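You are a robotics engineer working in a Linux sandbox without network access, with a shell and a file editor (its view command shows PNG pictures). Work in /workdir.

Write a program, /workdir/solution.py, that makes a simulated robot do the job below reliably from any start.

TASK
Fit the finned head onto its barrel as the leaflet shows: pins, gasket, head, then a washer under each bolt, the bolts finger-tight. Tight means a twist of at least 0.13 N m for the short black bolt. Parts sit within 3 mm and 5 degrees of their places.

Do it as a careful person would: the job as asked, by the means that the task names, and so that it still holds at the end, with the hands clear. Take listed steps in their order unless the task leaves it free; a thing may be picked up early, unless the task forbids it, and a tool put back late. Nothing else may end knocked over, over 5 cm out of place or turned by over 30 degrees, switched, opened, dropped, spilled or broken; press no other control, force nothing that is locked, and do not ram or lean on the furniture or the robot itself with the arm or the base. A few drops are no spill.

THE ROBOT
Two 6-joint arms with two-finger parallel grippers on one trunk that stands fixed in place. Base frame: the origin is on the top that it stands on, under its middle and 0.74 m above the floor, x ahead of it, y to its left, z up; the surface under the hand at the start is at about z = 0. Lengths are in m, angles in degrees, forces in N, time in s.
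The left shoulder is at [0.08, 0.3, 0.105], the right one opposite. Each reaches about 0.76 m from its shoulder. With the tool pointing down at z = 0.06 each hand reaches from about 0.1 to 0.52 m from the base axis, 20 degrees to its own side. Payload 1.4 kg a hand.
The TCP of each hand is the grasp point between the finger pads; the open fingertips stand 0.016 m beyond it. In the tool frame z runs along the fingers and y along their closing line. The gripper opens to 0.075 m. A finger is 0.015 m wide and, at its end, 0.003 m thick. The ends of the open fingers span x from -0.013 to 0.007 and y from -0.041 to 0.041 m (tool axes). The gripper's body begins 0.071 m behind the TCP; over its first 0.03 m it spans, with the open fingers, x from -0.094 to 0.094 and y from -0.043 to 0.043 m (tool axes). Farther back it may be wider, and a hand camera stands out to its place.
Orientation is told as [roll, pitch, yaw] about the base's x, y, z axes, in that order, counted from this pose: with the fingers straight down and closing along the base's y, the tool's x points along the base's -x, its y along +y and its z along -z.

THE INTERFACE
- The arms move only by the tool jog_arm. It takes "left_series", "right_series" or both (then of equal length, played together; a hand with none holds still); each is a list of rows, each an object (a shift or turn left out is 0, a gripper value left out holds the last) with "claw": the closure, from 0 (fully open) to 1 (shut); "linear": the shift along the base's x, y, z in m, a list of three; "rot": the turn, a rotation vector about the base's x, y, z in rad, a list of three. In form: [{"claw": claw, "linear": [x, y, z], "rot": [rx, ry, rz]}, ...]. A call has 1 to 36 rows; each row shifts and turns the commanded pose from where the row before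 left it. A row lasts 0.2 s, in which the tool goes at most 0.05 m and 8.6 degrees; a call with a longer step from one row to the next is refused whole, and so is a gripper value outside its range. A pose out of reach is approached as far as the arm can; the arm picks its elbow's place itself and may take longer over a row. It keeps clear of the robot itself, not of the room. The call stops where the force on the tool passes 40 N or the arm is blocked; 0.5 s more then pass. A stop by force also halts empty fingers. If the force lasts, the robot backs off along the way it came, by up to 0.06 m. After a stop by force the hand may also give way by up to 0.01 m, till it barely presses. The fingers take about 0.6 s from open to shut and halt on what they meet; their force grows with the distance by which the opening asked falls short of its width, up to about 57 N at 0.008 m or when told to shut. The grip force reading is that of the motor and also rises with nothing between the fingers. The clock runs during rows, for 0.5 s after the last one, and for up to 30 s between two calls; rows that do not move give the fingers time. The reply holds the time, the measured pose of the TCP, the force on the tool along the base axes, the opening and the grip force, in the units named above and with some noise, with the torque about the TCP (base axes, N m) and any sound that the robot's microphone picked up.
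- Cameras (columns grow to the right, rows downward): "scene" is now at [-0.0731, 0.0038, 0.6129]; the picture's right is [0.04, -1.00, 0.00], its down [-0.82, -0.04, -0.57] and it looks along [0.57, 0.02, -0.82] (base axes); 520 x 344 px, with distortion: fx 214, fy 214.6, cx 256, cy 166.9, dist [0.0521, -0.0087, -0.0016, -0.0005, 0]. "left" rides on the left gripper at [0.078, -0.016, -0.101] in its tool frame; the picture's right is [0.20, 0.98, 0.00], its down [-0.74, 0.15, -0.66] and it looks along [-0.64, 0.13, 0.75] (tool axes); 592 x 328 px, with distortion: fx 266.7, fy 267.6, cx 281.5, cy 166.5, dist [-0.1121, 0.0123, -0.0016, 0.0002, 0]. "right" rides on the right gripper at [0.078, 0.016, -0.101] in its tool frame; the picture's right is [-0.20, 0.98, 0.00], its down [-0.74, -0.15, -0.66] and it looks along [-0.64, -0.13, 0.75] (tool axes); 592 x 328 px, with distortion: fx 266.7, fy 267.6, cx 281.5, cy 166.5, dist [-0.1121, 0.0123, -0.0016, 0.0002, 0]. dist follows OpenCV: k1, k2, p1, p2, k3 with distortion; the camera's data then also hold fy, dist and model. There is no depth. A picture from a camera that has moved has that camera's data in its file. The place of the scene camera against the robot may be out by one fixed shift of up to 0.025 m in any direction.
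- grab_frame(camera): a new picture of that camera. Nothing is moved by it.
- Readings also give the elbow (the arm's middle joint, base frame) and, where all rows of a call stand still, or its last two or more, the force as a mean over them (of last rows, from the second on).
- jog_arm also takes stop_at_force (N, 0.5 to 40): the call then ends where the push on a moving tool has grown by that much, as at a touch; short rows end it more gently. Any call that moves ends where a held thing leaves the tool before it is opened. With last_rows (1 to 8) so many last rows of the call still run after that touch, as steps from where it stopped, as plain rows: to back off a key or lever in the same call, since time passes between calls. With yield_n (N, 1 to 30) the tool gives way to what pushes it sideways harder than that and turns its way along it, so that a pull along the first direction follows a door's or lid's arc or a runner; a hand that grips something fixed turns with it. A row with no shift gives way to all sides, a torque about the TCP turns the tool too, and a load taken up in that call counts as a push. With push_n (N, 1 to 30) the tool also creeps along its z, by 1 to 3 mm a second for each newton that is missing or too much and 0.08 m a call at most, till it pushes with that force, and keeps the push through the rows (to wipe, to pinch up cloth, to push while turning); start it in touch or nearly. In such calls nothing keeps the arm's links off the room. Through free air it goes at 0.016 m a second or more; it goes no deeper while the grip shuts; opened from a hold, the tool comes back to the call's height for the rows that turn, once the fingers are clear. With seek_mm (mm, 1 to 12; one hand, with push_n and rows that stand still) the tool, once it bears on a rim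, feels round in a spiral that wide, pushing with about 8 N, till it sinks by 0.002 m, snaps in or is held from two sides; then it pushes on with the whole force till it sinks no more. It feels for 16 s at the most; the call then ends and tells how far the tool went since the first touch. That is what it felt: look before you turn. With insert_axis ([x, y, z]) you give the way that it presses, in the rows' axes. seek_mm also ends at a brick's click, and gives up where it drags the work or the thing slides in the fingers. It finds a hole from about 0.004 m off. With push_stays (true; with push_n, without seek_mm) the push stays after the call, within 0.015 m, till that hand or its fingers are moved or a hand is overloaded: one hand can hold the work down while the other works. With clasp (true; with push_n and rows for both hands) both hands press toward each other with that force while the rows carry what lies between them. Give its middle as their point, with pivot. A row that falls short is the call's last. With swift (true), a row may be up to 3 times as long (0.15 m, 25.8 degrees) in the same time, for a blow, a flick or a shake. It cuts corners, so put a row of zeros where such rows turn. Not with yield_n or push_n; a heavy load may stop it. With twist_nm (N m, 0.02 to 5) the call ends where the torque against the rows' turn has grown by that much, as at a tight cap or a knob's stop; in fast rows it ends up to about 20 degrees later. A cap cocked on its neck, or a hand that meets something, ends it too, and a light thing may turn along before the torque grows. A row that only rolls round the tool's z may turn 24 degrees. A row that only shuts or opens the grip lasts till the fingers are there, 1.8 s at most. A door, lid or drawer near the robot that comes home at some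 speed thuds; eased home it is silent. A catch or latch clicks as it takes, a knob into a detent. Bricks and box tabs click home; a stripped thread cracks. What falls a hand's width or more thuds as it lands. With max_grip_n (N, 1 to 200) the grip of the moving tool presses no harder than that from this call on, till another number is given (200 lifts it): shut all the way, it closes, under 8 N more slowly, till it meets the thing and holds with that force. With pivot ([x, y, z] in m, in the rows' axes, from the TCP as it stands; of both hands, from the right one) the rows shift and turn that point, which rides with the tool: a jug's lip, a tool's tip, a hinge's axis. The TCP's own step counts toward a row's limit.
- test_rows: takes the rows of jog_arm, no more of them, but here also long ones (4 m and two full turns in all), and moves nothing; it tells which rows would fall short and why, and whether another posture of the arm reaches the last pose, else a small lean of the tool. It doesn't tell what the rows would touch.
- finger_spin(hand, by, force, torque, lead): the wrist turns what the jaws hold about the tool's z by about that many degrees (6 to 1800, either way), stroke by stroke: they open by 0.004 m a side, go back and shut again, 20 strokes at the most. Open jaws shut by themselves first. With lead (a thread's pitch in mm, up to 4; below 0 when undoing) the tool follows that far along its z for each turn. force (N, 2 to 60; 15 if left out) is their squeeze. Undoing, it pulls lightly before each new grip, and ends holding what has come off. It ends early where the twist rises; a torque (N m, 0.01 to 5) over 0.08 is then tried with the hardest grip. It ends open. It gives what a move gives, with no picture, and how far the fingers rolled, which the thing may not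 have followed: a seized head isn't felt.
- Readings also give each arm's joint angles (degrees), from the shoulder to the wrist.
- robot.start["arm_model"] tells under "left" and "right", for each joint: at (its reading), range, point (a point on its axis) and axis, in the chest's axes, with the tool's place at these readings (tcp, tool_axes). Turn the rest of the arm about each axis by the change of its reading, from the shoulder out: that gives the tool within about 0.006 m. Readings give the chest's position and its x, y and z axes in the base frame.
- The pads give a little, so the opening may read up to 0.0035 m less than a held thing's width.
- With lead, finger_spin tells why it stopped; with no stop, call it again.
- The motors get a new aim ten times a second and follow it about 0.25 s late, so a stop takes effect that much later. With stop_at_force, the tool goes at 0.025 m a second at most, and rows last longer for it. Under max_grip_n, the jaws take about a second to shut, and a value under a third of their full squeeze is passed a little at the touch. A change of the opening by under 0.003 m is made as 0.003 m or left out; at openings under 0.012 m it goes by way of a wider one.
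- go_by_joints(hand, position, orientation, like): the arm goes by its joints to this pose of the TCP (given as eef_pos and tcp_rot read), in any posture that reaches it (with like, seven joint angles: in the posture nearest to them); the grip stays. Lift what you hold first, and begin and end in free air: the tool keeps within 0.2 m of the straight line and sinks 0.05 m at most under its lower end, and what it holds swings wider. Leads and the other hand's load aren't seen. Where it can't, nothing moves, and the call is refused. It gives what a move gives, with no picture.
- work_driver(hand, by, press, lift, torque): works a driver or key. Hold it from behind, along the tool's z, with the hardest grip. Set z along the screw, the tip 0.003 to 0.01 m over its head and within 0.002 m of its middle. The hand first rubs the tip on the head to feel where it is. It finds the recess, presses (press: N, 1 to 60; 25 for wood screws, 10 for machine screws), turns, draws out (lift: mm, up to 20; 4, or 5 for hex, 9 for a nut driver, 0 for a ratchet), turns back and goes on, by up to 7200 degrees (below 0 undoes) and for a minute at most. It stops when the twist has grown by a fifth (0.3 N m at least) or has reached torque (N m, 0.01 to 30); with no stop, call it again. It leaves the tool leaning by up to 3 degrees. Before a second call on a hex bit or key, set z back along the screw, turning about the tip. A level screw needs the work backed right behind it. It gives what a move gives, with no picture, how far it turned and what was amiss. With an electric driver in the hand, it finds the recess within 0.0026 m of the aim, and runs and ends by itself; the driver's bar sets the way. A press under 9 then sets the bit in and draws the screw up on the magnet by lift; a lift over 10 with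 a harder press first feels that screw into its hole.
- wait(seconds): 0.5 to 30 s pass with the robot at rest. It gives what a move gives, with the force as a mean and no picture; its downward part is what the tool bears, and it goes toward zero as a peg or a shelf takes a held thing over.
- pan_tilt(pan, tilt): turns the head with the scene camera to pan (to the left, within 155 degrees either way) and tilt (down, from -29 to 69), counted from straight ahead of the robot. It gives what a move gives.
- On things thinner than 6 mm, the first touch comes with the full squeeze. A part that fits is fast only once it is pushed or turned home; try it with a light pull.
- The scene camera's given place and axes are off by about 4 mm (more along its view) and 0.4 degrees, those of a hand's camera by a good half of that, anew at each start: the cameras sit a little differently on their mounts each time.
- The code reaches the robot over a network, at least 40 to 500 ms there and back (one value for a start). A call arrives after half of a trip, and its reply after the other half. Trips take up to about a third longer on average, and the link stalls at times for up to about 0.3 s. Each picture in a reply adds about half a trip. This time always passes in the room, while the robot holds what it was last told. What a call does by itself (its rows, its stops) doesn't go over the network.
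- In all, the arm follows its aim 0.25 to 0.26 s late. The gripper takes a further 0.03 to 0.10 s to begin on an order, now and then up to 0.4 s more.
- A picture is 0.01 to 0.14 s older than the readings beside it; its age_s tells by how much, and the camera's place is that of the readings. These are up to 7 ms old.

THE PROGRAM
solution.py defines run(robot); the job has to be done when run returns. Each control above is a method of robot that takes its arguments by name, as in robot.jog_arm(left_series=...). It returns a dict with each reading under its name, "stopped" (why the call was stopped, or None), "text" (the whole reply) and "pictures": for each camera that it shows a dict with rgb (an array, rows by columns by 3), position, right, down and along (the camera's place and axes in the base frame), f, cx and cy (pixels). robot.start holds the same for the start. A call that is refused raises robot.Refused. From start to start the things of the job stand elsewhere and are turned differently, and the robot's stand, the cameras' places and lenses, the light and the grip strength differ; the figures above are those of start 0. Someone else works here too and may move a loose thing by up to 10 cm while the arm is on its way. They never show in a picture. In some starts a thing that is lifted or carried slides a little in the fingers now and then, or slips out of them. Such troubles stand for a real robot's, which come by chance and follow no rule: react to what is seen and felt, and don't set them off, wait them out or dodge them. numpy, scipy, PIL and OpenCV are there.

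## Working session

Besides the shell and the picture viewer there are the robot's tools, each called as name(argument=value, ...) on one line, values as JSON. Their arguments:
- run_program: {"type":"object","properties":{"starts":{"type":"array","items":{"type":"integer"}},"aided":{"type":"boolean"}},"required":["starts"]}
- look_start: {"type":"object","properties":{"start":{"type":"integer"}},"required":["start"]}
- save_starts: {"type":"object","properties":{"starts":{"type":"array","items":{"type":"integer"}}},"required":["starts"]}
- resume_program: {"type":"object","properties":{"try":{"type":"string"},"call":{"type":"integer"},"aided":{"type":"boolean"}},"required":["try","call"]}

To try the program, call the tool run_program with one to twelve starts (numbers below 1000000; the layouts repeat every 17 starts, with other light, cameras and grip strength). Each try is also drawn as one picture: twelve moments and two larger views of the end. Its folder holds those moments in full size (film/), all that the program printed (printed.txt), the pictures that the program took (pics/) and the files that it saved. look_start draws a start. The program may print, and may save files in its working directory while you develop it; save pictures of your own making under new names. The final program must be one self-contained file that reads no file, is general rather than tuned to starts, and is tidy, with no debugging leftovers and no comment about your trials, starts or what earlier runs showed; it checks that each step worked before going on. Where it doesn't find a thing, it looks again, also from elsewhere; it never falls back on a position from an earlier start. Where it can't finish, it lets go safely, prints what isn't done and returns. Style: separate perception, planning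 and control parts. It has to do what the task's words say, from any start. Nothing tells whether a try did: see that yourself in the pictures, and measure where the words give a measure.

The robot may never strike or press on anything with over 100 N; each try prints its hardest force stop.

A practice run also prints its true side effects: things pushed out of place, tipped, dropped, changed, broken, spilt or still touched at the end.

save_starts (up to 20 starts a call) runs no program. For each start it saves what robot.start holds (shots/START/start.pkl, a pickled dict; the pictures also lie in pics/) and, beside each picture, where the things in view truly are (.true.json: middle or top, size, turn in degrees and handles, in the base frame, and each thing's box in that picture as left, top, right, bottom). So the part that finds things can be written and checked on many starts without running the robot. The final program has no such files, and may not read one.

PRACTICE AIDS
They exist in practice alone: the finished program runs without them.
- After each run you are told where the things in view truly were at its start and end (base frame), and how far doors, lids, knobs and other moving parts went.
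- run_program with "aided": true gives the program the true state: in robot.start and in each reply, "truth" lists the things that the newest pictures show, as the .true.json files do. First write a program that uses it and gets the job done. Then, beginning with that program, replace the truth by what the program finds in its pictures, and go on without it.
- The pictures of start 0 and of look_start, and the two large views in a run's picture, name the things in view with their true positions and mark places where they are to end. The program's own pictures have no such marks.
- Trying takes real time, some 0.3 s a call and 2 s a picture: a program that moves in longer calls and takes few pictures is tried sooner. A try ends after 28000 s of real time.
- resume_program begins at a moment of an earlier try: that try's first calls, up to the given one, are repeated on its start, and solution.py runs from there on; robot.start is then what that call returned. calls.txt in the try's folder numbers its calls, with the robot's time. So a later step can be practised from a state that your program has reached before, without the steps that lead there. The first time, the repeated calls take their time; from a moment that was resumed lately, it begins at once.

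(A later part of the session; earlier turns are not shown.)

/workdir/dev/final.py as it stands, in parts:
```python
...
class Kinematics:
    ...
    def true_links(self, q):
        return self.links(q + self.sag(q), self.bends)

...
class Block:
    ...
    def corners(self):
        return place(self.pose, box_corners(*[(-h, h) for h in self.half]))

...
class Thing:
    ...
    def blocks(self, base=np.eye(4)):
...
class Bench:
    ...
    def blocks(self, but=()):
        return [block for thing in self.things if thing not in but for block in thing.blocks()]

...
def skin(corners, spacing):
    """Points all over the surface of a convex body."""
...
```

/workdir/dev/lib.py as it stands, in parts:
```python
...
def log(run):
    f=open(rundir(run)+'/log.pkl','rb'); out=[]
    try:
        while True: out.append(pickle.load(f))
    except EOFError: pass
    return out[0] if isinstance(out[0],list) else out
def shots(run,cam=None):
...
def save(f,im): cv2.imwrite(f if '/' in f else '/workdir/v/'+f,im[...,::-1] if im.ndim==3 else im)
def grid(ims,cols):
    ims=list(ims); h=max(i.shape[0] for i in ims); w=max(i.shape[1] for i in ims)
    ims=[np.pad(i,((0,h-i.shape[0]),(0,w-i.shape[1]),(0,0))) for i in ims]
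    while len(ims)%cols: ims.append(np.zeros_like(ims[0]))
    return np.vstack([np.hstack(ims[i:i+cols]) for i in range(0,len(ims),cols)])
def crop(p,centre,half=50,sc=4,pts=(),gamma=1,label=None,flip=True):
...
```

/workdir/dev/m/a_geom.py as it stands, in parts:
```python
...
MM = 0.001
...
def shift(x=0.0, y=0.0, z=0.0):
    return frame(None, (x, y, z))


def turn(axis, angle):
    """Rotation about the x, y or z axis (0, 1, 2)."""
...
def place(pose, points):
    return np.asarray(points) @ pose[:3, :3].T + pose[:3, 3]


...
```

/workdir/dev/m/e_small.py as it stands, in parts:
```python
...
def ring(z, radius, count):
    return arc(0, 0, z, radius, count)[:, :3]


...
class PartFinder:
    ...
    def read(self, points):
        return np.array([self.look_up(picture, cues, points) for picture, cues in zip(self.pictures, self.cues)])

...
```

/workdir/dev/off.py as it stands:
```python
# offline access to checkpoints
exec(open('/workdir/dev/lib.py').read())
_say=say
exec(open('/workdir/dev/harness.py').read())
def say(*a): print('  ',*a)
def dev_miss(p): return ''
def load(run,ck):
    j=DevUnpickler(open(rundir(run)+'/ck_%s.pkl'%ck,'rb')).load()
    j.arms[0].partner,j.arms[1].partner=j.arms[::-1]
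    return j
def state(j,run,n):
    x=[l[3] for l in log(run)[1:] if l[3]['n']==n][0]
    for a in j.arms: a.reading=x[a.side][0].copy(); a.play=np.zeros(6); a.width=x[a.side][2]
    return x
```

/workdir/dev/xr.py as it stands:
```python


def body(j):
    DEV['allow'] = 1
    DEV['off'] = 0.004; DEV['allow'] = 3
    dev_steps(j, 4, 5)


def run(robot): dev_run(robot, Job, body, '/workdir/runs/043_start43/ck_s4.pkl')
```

View /workdir/v/a.png

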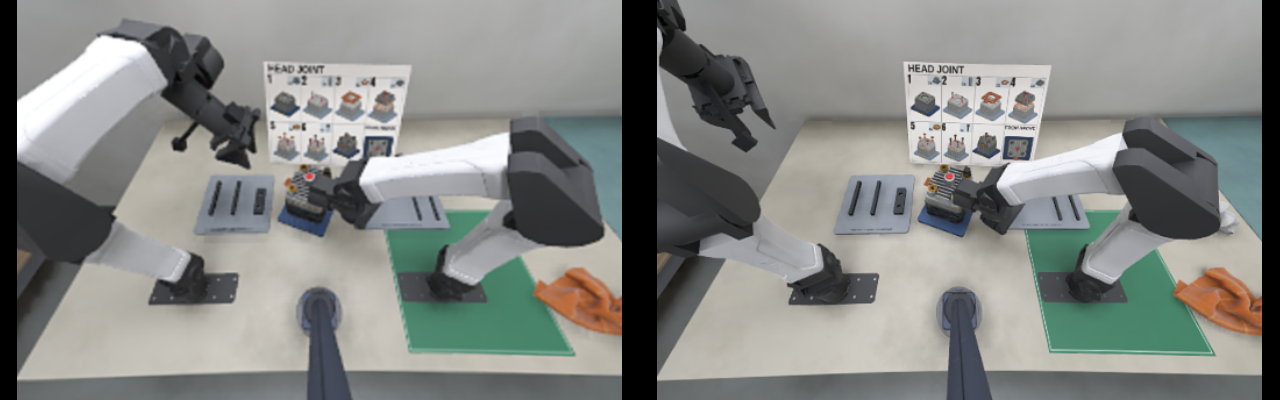

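```bash
cd /workdir/dev; cat > t2.py <<'E'
exec(open('off.py').read())
run='045_start45'; j=load(run,'s10'); L={l[3]['n']:l for l in log(run)[1:]}
b=j.bench['barrel']; P=[]
for k in b.blocks():
    c=k.corners() if not k.is_round else place(k.pose,np.vstack([ring(s*k.half[2],k.half[0],12) for s in (1,-1)]))
    P.append(skin(c,.003))
P=np.vstack(P)
for n in (376,377,378,379,392,393,407,423,424,460,max(L)):
    r=L[n][2]
    if 'right_eef_pos' not in r: continue
    a=j.arms[1]; a.reading=None; a.read(r); f=a.kin.true_links(a.q)[4]; Q=place(inv(f),P); rad=np.hypot(Q[:,1],Q[:,2])
    print(n,L[n][0],bool(r['stopped']),[(R,round(Q[(rad<R*MM),0].min()*1e3)) for R in (10,20,25,30,35,40) if (rad<R*MM).any()])
p=shots(run,'scene')[-1]; ims=[]
a=j.arms[0]; fr=a.kin.true_links(p.x['left'][0]); p.pose=shift(*j.scene_offset)@p.pose; print(p.n)
for a in j.arms:
    fr=a.kin.true_links(p.x[a.side][0]); pts=np.vstack([place(fr[4]@turn(1,90),ring(x,.03,24)) for x in (0,.05,.1)])
    ims.append(crop(p,place(fr[4],(.03,0,0)),70,4,[pts],gamma=.6))
save('a.png',grid(ims,2))
E
rm -f ../v/a.png; python3 t2.py
```

```text
376 jog_arm False [(20, 132), (25, 95), (30, 86), (35, 86), (40, 86)]
377 jog_arm False [(20, 132), (25, 95), (30, 86), (35, 86), (40, 86)]
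378 jog_arm True [(20, 84), (25, 84), (30, 84), (35, 84), (40, 84)]
379 go_by_joints False [(20, 85), (25, 85), (30, 85), (35, 85), (40, 85)]
392 jog_arm False [(25, 55), (30, 55), (35, 55), (40, 55)]
393 jog_arm False [(25, 55), (30, 55), (35, 55), (40, 55)]
407 jog_arm True [(20, 177), (25, 141), (30, 90), (35, 83), (40, 83)]
423 jog_arm False [(30, 64), (35, 63), (40, 63)]
424 jog_arm False [(30, 64), (35, 63), (40, 63)]
460 jog_arm True [(10, 92), (20, 92), (25, 85), (30, 85), (35, 85), (40, 85)]
523 jog_arm True [(10, 93), (20, 92), (25, 84), (30, 84), (35, 84), (40, 84)]
154
```

View /workdir/v/a.png

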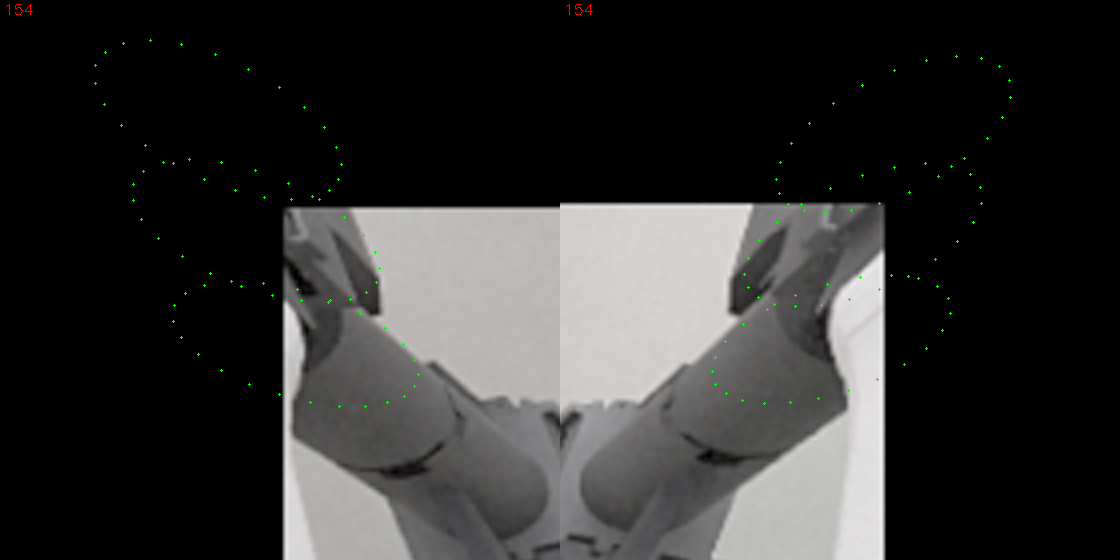

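```bash
cd /workdir/runs; grep -H "\[stop\]" 045*/out.txt | sed 's/045_start//;s/.out.txt: *.stop.//;s/; the commanded.*//;s/jog_arm stopped in//' | cut -c1-110; awk '/===== 2 /,/===== 3 /' 045_start45/out.txt | grep -v "^   at\|measure\|own fit\|view merit" | cut -c1-150 | head -40
```

```text
37 327  row 5 (right hand): the held thing left the tool
37 468  row 8 (right hand): the held thing left the tool
37 516  row 4 (right hand): it sank and bears again, or is held from two sides
37 579  row 13 (left hand): the held thing left the tool
45 122  row 10 (left hand): the held thing left the tool
45 145  row 6 (left hand): the held thing left the tool
45 378  row 11 (right hand): the arm was blocked (forearm on something outside)
45 394  row 3 (right hand): the arm was blocked (forearm on something outside)
45 407  row 9 (right hand): the arm was blocked (forearm on something outside)
45 460  row 4 (right hand): the arm was blocked (forearm on something outside)
45 482  row 4 (right hand): the arm was blocked (forearm on something outside)
45 504  row 4 (right hand): the arm was blocked (forearm on something outside)
45 523  row 7 (right hand): the arm was blocked (forearm on something outside)
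51 574  row 12 (left hand): the held thing left the tool
52 116  row 10 (left hand): the held thing left the tool
57 431  row 7 (right hand): the held thing left the tool
57 489  row 6 (right hand): the held thing left the tool
57 625  row 4 (right hand): it sank and bears again, or is held from two sides
58 349  row 4 (right hand): it sank and bears again, or is held from two sides
60 512  row 4 (right hand): it sank and bears again, or is held from two sides
61 402  row 4 (right hand): it sank and bears again, or is held from two sides
61 452  row 4 (right hand): it sank and bears again, or is held from two sides
[112 241s c20] ===== 2 gasket 0
[112 241s c20] PLAN gasket left cost 0.4  at [316.27 277.54  24.5 ] tilt 0 -> 0
[114 246s c21]    look gasket score 0.95 shown 0.95 [ 0.41 -0.05 -0.22  0.01  0.21 -0.  ]
[116 249s c21]    look gasket score 0.95 shown 0.93 [-0.12  0.11 -0.13  0.07 -0.07 -0.06]
[120 256s c21]    at grip [ 0.31 -0.06  0.24  0.16  0.39 -0.18] F [ 0.1 -0.4 -0.6]
[121 258s c21]    gripped 0.0291
trying again, because the arm was stopped in a straight move
[132 280s c21]    register 4 1103 score 0.88 [ 5.09 -0.89 -4.55 -0.06 -0.42  0.52]
[134 284s c22] PLAN gasket left cost 1.0  at [319.01 277.7   24.25] tilt 10 -> 10
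[136 288s c22]    look gasket score 0.93 shown 0.95 [-0.22 -0.17  0.45  0.07  0.3   0.02]
[138 291s c22]    look gasket score 0.92 shown 0.94 [ 0.08  0.21 -0.43  0.14 -0.11 -0.08]
[140 295s c22]    at grip [ 0.38  0.35 -0.31 -0.34  0.47  0.39] F [ 0.5 -0.1  0.9]
[141 297s c22]    gripped 0.0291
trying again, because the arm was stopped on its way
[154 329s c24]    register 4 1103 score 0.85 [ 4.67 -1.   -4.23  0.05 -0.42  0.61]
[156 335s c25] PLAN gasket left cost 1.3  at [330.91 273.06  24.1 ] tilt 10 -> 10
[158 338s c25]    look gasket score 0.97 shown 0.83 [ 0.18 -0.11  0.19  0.13  0.06 -0.07]
[160 341s c26]    look gasket score 0.95 shown 0.87 [ 0.04  0.06 -0.06  0.02  0.06 -0.03]
[162 346s c26]    at grip [-0.14  0.03 -0.01 -0.47  0.15  0.36] F [-0.6  0.   0.2]
[163 348s c26]    gripped 0.0294
[175 373s c28]    miss [-0.37  0.63  0.2  -0.08 -0.39  0.66] {vs true [-0.4 -0.5  0.3] tilt 0}
[179 377s c28]    miss [ 0.08  0.44  0.12 -0.18 -0.43  0.21] {vs true [ 0.1 -0.3  0.4] tilt 1}
[180 380s c28]    lowered to 7.4 F [-2.8  2.7  0.6] [-0.06 -0.38] 0.0291
[185 386s c28]    inspect gasket score 0.84 shown 1.00 [-1.13 -1.28  1.64 -0.08  0.24  0.  ] {vs true [-1.  -1.1  1.6] tilt 0}
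[186 388s c28] CHECKPOINT s3 call 186
[186 388s c28] ===== 3 head 0
```

```bash
cd /workdir/dev; ls; wc -l m/*.py; cat build.sh res.sh sum.sh; cat x13.py; ls ../runs | tail -20
```

```text
base0.py
bench_20.pkl
bench_21.pkl
bench_24.pkl
bench_25.pkl
bench_27.pkl
bench_29.pkl
bench_30.pkl
bench_32.pkl
bench_33.pkl
build.sh
e1.py
e2.py
e3.py
e4.py
e5.py
e6.py
e7.py
ed.py
f1.py
f2.py
f3.py
f4.py
fake.py
final.py
final.sh
fing.pkl
fitkin.py
fitmodel.py
fm2.py
fr1.py
fr2.py
fr3.py
g1.py
g2.py
g3.py
g4.py
g5.py
g6.py
g7.py
g8.py
g9.py
harness.py
kin.py
l10.py
l11.py
l12.py
l13.py
l14.py
l15.py
l16.py
l2.py
l3.py
l4.py
l5.py
l6.py
l7.py
l8.py
l9.py
l9p.py
lay.py
lib.py
lint.py
m
m_041
mont.py
off.py
order.txt
p1.py
p2.py
p3.py
prep.py
prep2.py
res.sh
scenes.pkl
show.sh
sum.sh
sv_20.pkl
sv_21.pkl
sv_24.pkl
sv_25.pkl
sv_27.pkl
sv_29.pkl
sv_30.pkl
sv_32.pkl
sv_33.pkl
sv_35.pkl
sv_36.pkl
sv_37.pkl
sv_38.pkl
sv_39.pkl
sv_40.pkl
sv_41.pkl
sv_42.pkl
sv_43.pkl
sv_44.pkl
sv_46.pkl
sv_47.pkl
t1.py
t2.py
v1.py
v_a.py
vis0.py
x1.py
x10.py
x11.py
x12.py
x13.py
x2.py
x3.py
x4.py
x5.py
x6.py
x7.py
x8.py
x9.py
xlib.py
xr.py
   119 m/a_geom.py
   245 m/b_parts.py
   125 m/c_kin.py
   254 m/d_vision.py
   117 m/e_calib.py
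    75 m/e_find.py
    69 m/e_held.py
   211 m/e_small.py
   193 m/f_grip.py
   166 m/f_plan.py
   240 m/g_arm.py
   324 m/h_work.py
   474 m/i_job.py
  2612 total
#!/bin/bash
cd /workdir/dev
cat $(for f in $(cat order.txt); do echo m/$f.py; done) harness.py "$@" > ../solution.py
python3 -c "import ast;ast.parse(open('/workdir/solution.py').read())"
#!/bin/bash
# res.sh RUN FIRST LAST [extra python]  -> builds a resume program, prints try and call
cd /workdir/dev
D=$(ls -d ../runs/$1* | head -1); N=$(basename $D)
cat > xr.py <<F


def body(j):
    DEV['allow'] = 1
    $4
    dev_steps(j, $2, $3)


def run(robot): dev_run(robot, Job, body, '/workdir/runs/$N/ck_s$2.pkl')
F
./build.sh xr.py; echo $N; grep "CHECKPOINT s$2 " $D/out.txt
#!/bin/bash
# sum.sh RUN [starts] : troubles only
cd /workdir/runs; R=$1; shift
for d in ${@:-$(ls -d ${R}_* | sed 's/.*start//')}; do f=${R}_start$d/out.txt; echo "-- $d: $(tail -1 $f | cut -c1-60)"
awk '/=====/{step=$(NF-1)" "$NF} /^\[[0-9]/{n=$1} /trying again|GAVE UP|Error|giving up|\[stop\].*(force|block|robot)/{print "  " n " " step ": " substr($0,1,130)} /^   at \[/{gsub(/[\[\]\047(),]/,""); print "       " substr($0,16,120)}' $f | sed 's/trying again, because//' | uniq | grep -v "^       " | head -${N:-8}; done


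def body(j):
    DEV['max_calls'] = 1250; DEV['allow'] = 9
    DEV['off'] = 0.0022 * (int(j.robot.start['left_eef_pos'][2] * 1e4 + j.robot.start['right_eef_pos'][2] * 1e4) % 3 == 0); say('OFF', DEV['off'])
    try:
        j.look_at_hands(); j.persist(j.survey); checkpoint(j, 's0'); dev_steps(j)
    except (Trouble, Failure) as e: say('GAVE UP', e)
    j.persist(j.clear_hands)


def run(robot): dev_run(robot, Job, body)
041_start42
041_start43
041_start44
041_start46
041_start47
042_start43
043_start43
044_start43
045_start37
045_start45
045_start48
045_start49
045_start50
045_start51
045_start52
045_start55
045_start57
045_start58
045_start60
045_start61
```

```bash
cd /workdir/dev; cat m/a_geom.py m/c_kin.py m/b_parts.py
```

```text
"""Fits the finned head onto its barrel: pins, gasket, head, washers, bolts.

Lengths are in metres and angles in degrees. Poses are 4 x 4 matrices.
"""
import contextlib
import copy
import functools
import itertools

import cv2
import numpy as np
from numpy.linalg import inv, norm
from scipy.spatial import ConvexHull
from scipy.spatial.transform import Rotation

MM = 0.001
DEG = np.pi / 180
X, Y, Z = np.eye(3)


class Trouble(Exception):
    """A step did not work out, but may at another try."""


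class NoRoom(Trouble):
    """An arm can't get where it is wanted."""


class Failure(Exception):
    """The job can't be finished."""


# ---------------------------------------------------------------- geometry

def frame(rot=None, pos=(0, 0, 0)):
    pose = np.eye(4)
    if rot is not None:
        pose[:3, :3] = rot
    pose[:3, 3] = pos
    return pose


def shift(x=0.0, y=0.0, z=0.0):
    return frame(None, (x, y, z))


def turn(axis, angle):
    """Rotation about the x, y or z axis (0, 1, 2)."""
    i, j = (axis + 1) % 3, (axis + 2) % 3
    pose = np.eye(4)
    pose[i, i] = pose[j, j] = np.cos(angle * DEG)
    pose[j, i] = np.sin(angle * DEG)
    pose[i, j] = -pose[j, i]
    return pose


def upright(x, y, z, yaw=0.0):
    return shift(x, y, z) @ turn(2, yaw)


def yaw_of(pose):
    return np.arctan2(pose[1, 0], pose[0, 0]) / DEG


def wrap(angle, period=360.0):
    return (angle + period / 2) % period - period / 2


def unit(v):
    return v / np.maximum(norm(v, axis=-1, keepdims=True), 1e-12)


def angle_between(a, b):
    return np.arccos(np.clip(unit(a) @ unit(b), -1, 1)) / DEG


def place(pose, points):
    return np.asarray(points) @ pose[:3, :3].T + pose[:3, 3]


def box_corners(xs, ys, zs):
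    return np.array(list(itertools.product(xs, ys, zs)), float)


def twist(v):
    """Pose from a shift and a rotation vector."""
    return frame(cv2.Rodrigues(np.array(v[3:], float))[0], v[:3])


def untwist(pose):
    return np.r_[pose[:3, 3], Rotation.from_matrix(pose[:3, :3]).as_rotvec()]


def adjoint(pose):
    rot = pose[:3, :3]
    out = np.zeros((6, 6))
    out[:3, :3] = out[3:, 3:] = rot
    out[:3, 3:] = np.cross(pose[:3, 3], rot.T).T
    return out


def gap(start, goal):
    """Shift and rotation vector, in base axes, that lead from one pose to another."""
    return np.r_[goal[:3, 3] - start[:3, 3],
                 Rotation.from_matrix(goal[:3, :3] @ start[:3, :3].T).as_rotvec()]


def turned_about(pose, point, rotvec):
    return shift(*point) @ twist(np.r_[0, 0, 0, rotvec]) @ shift(*-np.asarray(point)) @ pose


def aligning(a, b):
    """Rotation vector of the shortest turn from direction a to direction b."""
    return unit(np.cross(a, b)) * angle_between(a, b) * DEG


def spread(mm, deg):
    """Six standard deviations from three in millimetres and three in degrees."""
    return np.r_[np.broadcast_to(mm, 3) * MM, np.broadcast_to(deg, 3) * DEG]


# ---------------------------------------------------------------- kinematics

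FINGERS_DOWN = turn(1, 180)
LOWER = np.array([-148, -88, 2, -88, 2, -118.0])
UPPER = np.array([173, 118, 175, 88, 178, 118.0])
UPPER_ARM, FOREARM, WRIST = (0, 0, 0.264), (-0.06, 0, 0.245), (0, 0, -0.0743)
HAND = (-0.044, 0, -0.1658)

# How the true arm differs from its readings: link, axis of the twist, mean, deviation.
# Link 6 is the mount of the hand's camera.
FLAWS = [(0, 0, 8, 14), (0, 1, 0, 5), (0, 2, -1.5, 3), (0, 3, 0, 0.2), (0, 4, -1.05, 0.4),
         (0, 5, 0, 1.0), (1, 4, 0.2, 0.5), (1, 5, -0.1, 0.4), (2, 2, 0, 0.5), (2, 3, 0.1, 0.2),
         (2, 4, 0.9, 1.2), (3, 4, 0, 1.8), (4, 3, 0, 1.5), (4, 4, 1.2, 2.0), (5, 4, 0, 0.15),
         (5, 5, 0, 2.3), (6, 0, 0, 1.8), (6, 1, 0, 1.5), (6, 2, 0, 3), (6, 3, 0, 0.15),
         (6, 4, 0, 0.15), (6, 5, 0, 0.15)]
FLAW_LINK, FLAW_AXIS = np.array(FLAWS)[:, :2].astype(int).T
FLAW_MEAN, FLAW_SPREAD = np.array(FLAWS)[:, 2:].T * np.where(FLAW_AXIS < 3, MM, DEG)
BACKLASH = np.array([0.13, 0, 0, 0.03, 0.03, 0.05])


def tool_pose(point, heading, tilt):
    """Hand at a point, its fingers tilted from straight down towards a heading."""
    return upright(*point, heading) @ turn(1, -tilt) @ FINGERS_DOWN


class Kinematics:
    """One arm: where its joint readings say that the hand is, and where it truly is."""

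    def __init__(self, side):
        self.sign = s = 1 if side == "left" else -1
        self.base = np.array([0.06, 0.3 * s, 0.0])
        axes = [[0.203 * s, -0.7384, -0.6431], [0.9792, 0.153 * s, 0.1333 * s], [0, -0.6568, 0.7541]]
        self.nominal_mount = frame(Rotation.from_matrix(axes).as_matrix(), (0.0781, -0.0162 * s, -0.1002))
        self.set_flaws(FLAW_MEAN)

    def set_flaws(self, flaws):
        self.flaws = flaws.copy()
        twists = np.zeros((7, 6))
        twists[FLAW_LINK, FLAW_AXIS] = flaws
        self.bends = [twist(v) for v in twists]
        self.mount = self.nominal_mount @ self.bends[6]

    def links(self, q, bends=(np.eye(4),) * 6):
        """Frames at the six joints, and last the hand's."""
        s = self.sign
        steps = (turn(2, -s * q[0]) @ shift(0.02, 0, 0.105), turn(1, q[1]) @ shift(*UPPER_ARM),
                 turn(1, q[2]) @ shift(*FOREARM), turn(1, q[3] - 180) @ shift(*WRIST),
                 turn(0, s * (q[4] - 90)), turn(2, s * q[5]) @ shift(*HAND) @ FINGERS_DOWN)
        pose, frames = shift(*self.base), []
        for bend, step in zip(bends, steps):
            frames.append(pose @ bend)
            pose = frames[-1] @ step
        return frames + [pose]

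    def nominal(self, q):
        return self.links(q)[-1]

    def axes(self, frames):
        s = self.sign
        return np.array([f[:3, k] * w for f, k, w in zip(frames, (2, 1, 1, 1, 0, 2), (-s, 1, 1, 1, s, s))])

    def slopes(self, q, at=(0, 0, 0)):
        """Shift of a point on the hand, and the hand's turn, for one degree at each joint."""
        frames = self.links(q)
        axes, origins = self.axes(frames), np.array([f[:3, 3] for f in frames[:6]])
        return np.c_[np.cross(axes, place(frames[-1], at) - origins), axes].T * DEG

    def levers(self, frames, point):
        """Lever of a weight at this point about each joint."""
        axes, reach = self.axes(frames), point - np.array([f[:3, 3] for f in frames[:6]])
        return reach[:, 0] * axes[:, 1] - reach[:, 1] * axes[:, 0]

    def torques(self, q):
        """What the arm's own weight asks of each joint, in N m."""
        frames = self.links(q)
        joints = [f[:3, 3] for f in frames]
        weights = (((joints[1] + joints[2]) / 2, 11.8, 1), ((joints[2] + joints[3]) / 2, 9.8, 2),
                   (joints[4], 4.4, 3), (place(frames[-1], (-0.03, 0, -0.11)), 9.3, 5))
        return sum(weight * self.levers(frames, point) * (np.arange(6) <= last) for point, weight, last in weights)

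    def sag(self, q):
        """How far the hand's weight turns each joint beyond its reading."""
        frames = self.links(q)
        lever = self.levers(frames, place(frames[-1], (-0.04, 0, -0.12)))
        return (np.array([0, 0.65, 0, 0.6, 0, 0]) * lever + np.array([0, 0, 0, 0.18, 0.2, 0]) * np.tanh(lever / 0.01)
                - np.array([0, 0, 0, 0, 0.13, 0]) * np.sin(2 * q * DEG))

    def true_links(self, q):
        return self.links(q + self.sag(q), self.bends)

    def true(self, q):
        return self.true_links(q)[-1]

    def solve_nominal(self, pose):
        s = self.sign
        rot = (pose @ FINGERS_DOWN)[:3, :3]
        wrist = pose[:3, 3] - rot @ HAND - self.base - 0.105 * Z
        azimuth = np.arctan2(wrist[1], wrist[0]) / DEG
        local = turn(2, -azimuth)[:3, :3] @ rot
        roll = -np.arcsin(np.clip(local[1, 2], -1, 1)) / DEG
        pitch = np.arctan2(local[0, 2], local[2, 2])
        spin = np.arctan2(local[1, 0], local[1, 1]) / DEG
        r = np.hypot(wrist[0], wrist[1]) - 0.02 - WRIST[2] * np.sin(pitch)
        z = wrist[2] - WRIST[2] * np.cos(pitch)
        a, b = norm(UPPER_ARM), norm(FOREARM)
        cosine = (r * r + z * z - a * a - b * b) / (2 * a * b)
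        if abs(cosine) > 0.97:
            return None
        bend = np.arccos(cosine)
        q2 = (np.arctan2(r, z) - np.arctan2(b * np.sin(bend), a + b * cosine)) / DEG
        q3 = (bend + np.arctan2(-FOREARM[0], FOREARM[2])) / DEG
        return np.array([-s * azimuth, q2, q3, pitch / DEG + 180 - q2 - q3, 90 + s * roll, s * spin])

    def solve(self, pose, margin=2.5, rounds=3):
        """Joint readings at which the hand truly has this pose, or None."""
        q = self.solve_nominal(pose)
        for _ in range(rounds):
            if q is None or (q < LOWER - 15).any() or (q > UPPER + 15).any():
                return None
            q = self.solve_nominal(self.nominal(q) @ inv(self.true(q)) @ pose)
        if q is None or (q < LOWER + margin).any() or (q > UPPER - margin).any():
            return None
        return q


# ---------------------------------------------------------------- perception: the parts

# The barrel's and the gasket's frames lie in their top faces, all others at the thing's bottom
# (a bolt's at its tip). The fronts point along -y.
BOARD_Z, DECK_Z, GASKET_Z = 0.008, 0.090, 0.024
GASKET_THICKNESS, BOSS_HEIGHT, WASHER_THICKNESS = 0.002, 0.032, 0.004
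PIN_LENGTH, PIN_DEPTH, SHANK_LENGTH, FLANGE_TOP, BOLT_LENGTH = 0.024, 0.012, 0.045, 0.0463, 0.058
BOLT_HOLES = np.array([(0.038, 0.034), (-0.038, 0.034), (-0.038, -0.034), (0.038, -0.034)])
PIN_HOLES = np.array([(0.043, -0.008), (-0.043, -0.008)])
LEAFLET_FOOT, LEAFLET_TOP = np.array([0.2105, -0.0925, 0.013]), np.array([0.2105, 0.054, 0.265])

# Boxes are (x, y, low, high, half x, half y), cylinders (x, y, low, high, radius).
BODIES = {
    "barrel": [(0, 0, -0.09, 0, 0.058, 0.054), (0, 0, -0.09, -0.076, 0.085, 0.072)],
    "gasket": [(0, 0, -0.002, 0, 0.056, 0.052), (0, -0.063, -0.002, 0, 0.014, 0.011)],
    "head": [(0, 0, 0, BOSS_HEIGHT, 0.056, 0.052), (0, 0, 0, 0.0522, 0.014), (0, 0, 0, 0.0555, 0.0093)],
    "gasket board": [(0, 0, 0, 0.008, 0.105, 0.105), (0.07, -0.0025, 0.008, 0.0182, 0.014, 0.045),
                     (-0.0045, 0.01, 0.008, 0.022, 0.005, 0.06), (-0.0665, 0.01, 0.008, 0.022, 0.005, 0.06)],
    "bolt board": [(0, 0, 0, 0.008, 0.135, 0.105), (0, 0.075, 0.008, 0.038, 0.1, 0.014),
                   (0.0555, -0.021, 0.008, 0.016, 0.004, 0.06), (0.1055, -0.021, 0.008, 0.016, 0.004, 0.06)],
    "pin": [(0, 0, 0, PIN_LENGTH, 0.005)],
    "washer": [(0, 0, 0, WASHER_THICKNESS, 0.0115)],
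    "bolt": [(0, 0, 0.0012, SHANK_LENGTH, 0.00473), (0, 0, SHANK_LENGTH, FLANGE_TOP, 0.01035),
             (0, 0, FLANGE_TOP, BOLT_LENGTH, 0.0088)]}


def plate_outline(bolt_hole, pin_hole, bore, shade):
    return np.vstack([arc(x, y, 0, bolt_hole, 16, shade) for x, y in BOLT_HOLES]
                     + [arc(x, y, 0, pin_hole, 16, shade) for x, y in PIN_HOLES]
                     + [arc(0, 0, 0, bore, 40), rounded_box(0.056, 0.052, 0.012, 0)])


def head_top():
    fins = [segment((k * 0.0102 + s * 0.0015, -s * half, 0.03), (k * 0.0102 + s * 0.0015, s * half, 0.03), count, 1)
            for k in range(-5, 6) for s in (1, -1) for half, count in [(0.05, 10) if abs(k) < 3 else (0.018, 4)]]
    bosses = [arc(x, y, BOSS_HEIGHT, radius, count, shade) for x, y in BOLT_HOLES
              for radius, count, shade in ((0.0135, 26, 0), (0.0056, 16, -1))]
    return np.vstack(fins + bosses + [arc(0, 0, 0.0522, 0.014, 24), arc(0, 0, 0.0555, 0.0093, 20)])


DECK_OUTLINE = plate_outline(0.0052, 0.00506, 0.026, -1)
GASKET_OUTLINE = plate_outline(0.0056, 0.00525, 0.02675, 0)
HEAD_OUTLINE = head_top()


def head_outline(eye):
    return unhidden(HEAD_OUTLINE, eye, BODIES["head"][1:] + [(x, y, 0, BOSS_HEIGHT, 0.0135) for x, y in BOLT_HOLES])


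def board_outline(name, eye):
    board, rack = BODIES[name][:2]
    return np.vstack([box_edges(*board, eye, 120), box_edges(*rack, eye, 70, -1)])


def leaflet_outline(eye):
    corners = np.array([LEAFLET_FOOT, LEAFLET_TOP, LEAFLET_TOP * (-1, 1, 1), LEAFLET_FOOT * (-1, 1, 1)])
    return np.vstack([segment(a, b, 30, 1) for a, b in zip(corners, np.roll(corners, -1, 0))])


def pin_outline(eye):
    rings = [arc(0, 0, z, radius, 14) for z, radius in ((0, 0.0038), (0.0011, 0.005), (0.0229, 0.005), (0.024, 0.0038))]
    outline = unhidden(np.vstack(rings + [flanks(0, 0, 0.0011, 0.0229, 0.005, eye, 12)]), eye, [(0, 0, 0.0011, 0.0229, 0.005)])
    streak = flanks(*unit(eye[:2]) * 0.0048, 0.0011, 0.0229, 0.0014, eye, 12, 1)
    return np.vstack([outline, streak]) if abs(unit(eye)[2]) < 0.45 else outline


def washer_outline(eye):
    top, bottom = (WASHER_THICKNESS, 0.0005) if eye[2] > 0 else (0, WASHER_THICKNESS - 0.0005)
    rings = [arc(0, 0, top, 0.0115, 30), arc(0, 0, top, 0.0052, 20), arc(0, 0, bottom, 0.0114, 30)]
    return unhidden(np.vstack(rings), eye, [(0, 0, *sorted((top, bottom)), 0.0114)])


def bolt_outline(eye):
    shank, flange, hexagon = BODIES["bolt"]
    edges = [flanks(*shank, eye, 20, -1), flanks(*flange, eye, 1, -1), arc(0, 0, shank[2], shank[4], 14),
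             arc(0, 0, flange[2], flange[4], 24), arc(0, 0, flange[3], flange[4], 24), arc(0, 0, BOLT_LENGTH, hexagon[4], 14)]
    return unhidden(np.vstack(edges), eye, BODIES["bolt"])


SHAPES = {"barrel": lambda eye: DECK_OUTLINE, "gasket": lambda eye: GASKET_OUTLINE, "head": head_outline,
          "gasket board": lambda eye: board_outline("gasket board", eye),
          "bolt board": lambda eye: board_outline("bolt board", eye), "leaflet": leaflet_outline,
          "pin": pin_outline, "washer": washer_outline, "bolt": bolt_outline}

# One finger, in the tool's frame with its pad at y = 0: its outline and its two convex pieces.
FINGER_EDGE = np.array([(-50.5, 2.16, -36.0), (-6.29, -0.46, 13.13), (5.32, 0.14, 15.27), (6.22, 2.62, 15.24),
                        (6.4, 7.43, -12.55), (6.51, 22.36, -48.46), (3.28, 26.32, -52.48)]) * MM
FINGER_HULLS = [np.array([(6.5, 0, 15.5), (6.5, 2.7, 15.5), (-6.5, 0, 13.5), (-6.5, 2.7, 13.5), (7, 7.5, -12),
                          (7, 0, -12), (-29, 0, -12), (-25, 7, -12)]) * MM,
                np.array([(7, 7.5, -12), (7, 0, -12), (-29, 0, -12), (-25, 7, -12), (7, 25, -54), (7, 26, -66),
                          (7, 0, -71), (-64, 0, -52), (-55, 24, -52), (-64, 0, -71), (-55, 24, -71)]) * MM]


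def both_fingers(points, width):
    return [(points + Y * width / 2) * (1, side, 1) for side in (1, -1)]


def finger_outline(width):
    return np.vstack([segment(a, b, count, shade) for corners, shade in zip(both_fingers(FINGER_EDGE, width), (1, -1))
                      for a, b, count in zip(corners, corners[1:], (16, 4, 2, 10, 16, 3))])


def hand_hulls(width):
    """The convex pieces of a hand that its own camera sees, in the tool's frame."""
    rail = np.array(list(itertools.product((-0.05, 0.008), np.linspace(-0.055, 0.055, 5), (-0.061, -0.075))))
    return [piece for hull in FINGER_HULLS for piece in both_fingers(hull, width)] + [rail]



class Block:
    """A solid: a box, or a cylinder about its z axis. An arm has to keep a margin from it."""
    margin = 0.0

    def __init__(self, pose, half, is_round=False):
        self.pose, self.inverse, self.half, self.is_round = pose, inv(pose), np.array(half, float), is_round

    @classmethod
    def on(cls, base, x, y, low, high, half_x, half_y=None):
        return cls(base @ shift(x, y, (low + high) / 2), (half_x, half_y or half_x, (high - low) / 2), half_y is None)

    @classmethod
    def rod(cls, a, b, radius):
        pose = twist(np.r_[(a + b) / 2, aligning(Z + 1e-9 * X, b - a)])
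        return cls(pose, (radius, radius, norm(b - a) / 2 + 0.8 * radius), True)

    def corners(self):
        return place(self.pose, box_corners(*[(-h, h) for h in self.half]))

    def distance(self, points):
        local = np.abs(place(self.inverse, points))
        if self.is_round:
            local[..., 0], local[..., 1] = np.hypot(local[..., 0], local[..., 1]), 0
        beyond = local - self.half
        return norm(np.maximum(beyond, 0), axis=-1) + np.minimum(beyond.max(-1), 0)

    def hides(self, eye, points):
        half = np.maximum(self.half - 0.0008, 0.0004)
        start = place(self.inverse, points)
        ray = place(self.inverse, eye) - start + 1e-12
        a, b = (-half - start) / ray, (half - start) / ray
        return np.maximum(np.minimum(a, b).max(-1), 0) < np.minimum(np.maximum(a, b).min(-1), 1)


def in_sight(eye, points, blocks):
    return ~np.any([np.zeros(np.shape(points)[:-1], bool)] + [block.hides(eye, points) for block in blocks], 0)


def view_of(lens, camera, points, blocks):
    """Which points a camera like that of a picture would show from a pose."""
    return lens.shows(lens.project(place(inv(camera), points))) & in_sight(camera[:3, 3], points, blocks)


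class Thing:
    """Something on the table, with the parts that are fitted to it, whose poses count from its own."""

    def __init__(self, name, pose):
        self.name, self.pose, self.fitted = name, pose, []
        self.first_pose, self.leeway = pose, np.array([0.03, 0.03, 0.0003, 0.2])
        self.front_evidence = self.trust = 0.0

    @property
    def middle(self):
        return place(self.pose, Z * BODIES[self.name][-1][3] / 2)

    def blocks(self, base=np.eye(4)):
        pose = base @ self.pose
        if self.name == "leaflet":
            rise = LEAFLET_TOP - LEAFLET_FOOT
            page = shift(0, *(LEAFLET_FOOT + rise / 2)[1:]) @ twist(np.r_[0, 0, 0, aligning(Z, rise)])
            return [Block(pose @ page @ shift(0, 0.04, -0.006), (LEAFLET_TOP[0] + 0.003, 0.043, norm(rise) / 2 + 0.009))]
        return ([Block.on(pose, *body) for body in BODIES[self.name]]
                + [block for part in self.fitted for block in part.blocks(pose)])

    def outline(self, eye):
        """The edges of the thing, or of the uppermost plate on it, that the small parts on it leave to be seen."""
        plates = [Thing(self.name, np.eye(4))] + [part for part in self.fitted if part.name in ("gasket", "head")]
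        top = plates[-1]
        outline = carried(top.pose, SHAPES[top.name](place(inv(top.pose), eye)))
        return unhidden(outline, eye, [(*part.pose[:2, 3], low + part.pose[2, 3] - 0.001, high + part.pose[2, 3], radius)
                                       for part in self.fitted if part not in plates
                                       for _, _, low, high, radius in BODIES[part.name]])


class Bench:
    """All that is known to be on the table."""

    def __init__(self):
        self.things, self.disproved = [], []

    def __getitem__(self, name):
        return self.all(name)[0]

    def all(self, *names):
        return [thing for thing in self.things if thing.name in names]

    def known(self, name):
        """The parts of a kind whose places are known, be they loose or fitted."""
        barrel = self["barrel"]
        return self.all(name) + [Thing(name, barrel.pose @ part.pose) for part in barrel.fitted if part.name == name]

    @contextlib.contextmanager
    def supposing(self, thing):
        """For a while, counts on a thing that may be there."""
        self.things.append(thing)
        try:
            yield
        finally:
            self.things.remove(thing)

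    def is_over_stack(self, point):
        return np.all(np.abs(place(inv(self["barrel"].pose), point)[:2]) < (0.065, 0.06))

    def blocks(self, but=()):
        return [block for thing in self.things if thing not in but for block in thing.blocks()]

    def shape(self, thing):
        """A thing's shape without the edges that other things hide."""
        pose, others = thing.pose, self.blocks([thing])
        others = [block for block in others if block.distance(pose[:3, 3]) < 0.25]

        def outline(eye):
            edges = thing.outline(eye)
            shown = in_sight(place(pose, eye), place(pose, edges[:, :3]), others)
            return edges[shown] if shown.sum() > 8 else edges
        return outline

    def register(self, picture, things, leeway):
        """The correction of a picture's pose by which it shows things where they are known to be, or None."""
        eye = picture.pose[:3, 3]
        edges = np.vstack([carried(t.pose, self.shape(t)(place(inv(t.pose), eye))) for t in things])
        edges = edges[picture.shows(picture.pixels(edges[:, :3])) & (norm(edges[:, :3] - eye, axis=1) < eye[2] + 0.3)]
        if len(edges) < 30:
            return None
        middle = shift(*edges[:, :3].mean(0))
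        edges = carried(inv(middle), edges)
        fit = track([picture], middle, lambda eye: edges, leeway, (5, 4, 3, 2, 2))
        if fit.score < 0.75:
            slid = search(picture, [middle], lambda eye: edges, 16)[0]
            slid = middle @ shift(*place(inv(middle), slid[:3, 3]))
            fit = max(fit, track([picture], slid, lambda eye: edges, 2 * leeway, (5, 4, 3, 2, 2), middle),
                      key=lambda f: f.score)
        (fit.score < 0.66 or norm((middle - fit.pose)[:3, 3]) > 0.003) and say('   register', len(things), len(edges), 'score %.2f' % fit.score, untwist(inv(middle) @ fit.pose) / U6)  # DEV
        return middle @ inv(fit.pose) if fit.score > 0.55 else None
```

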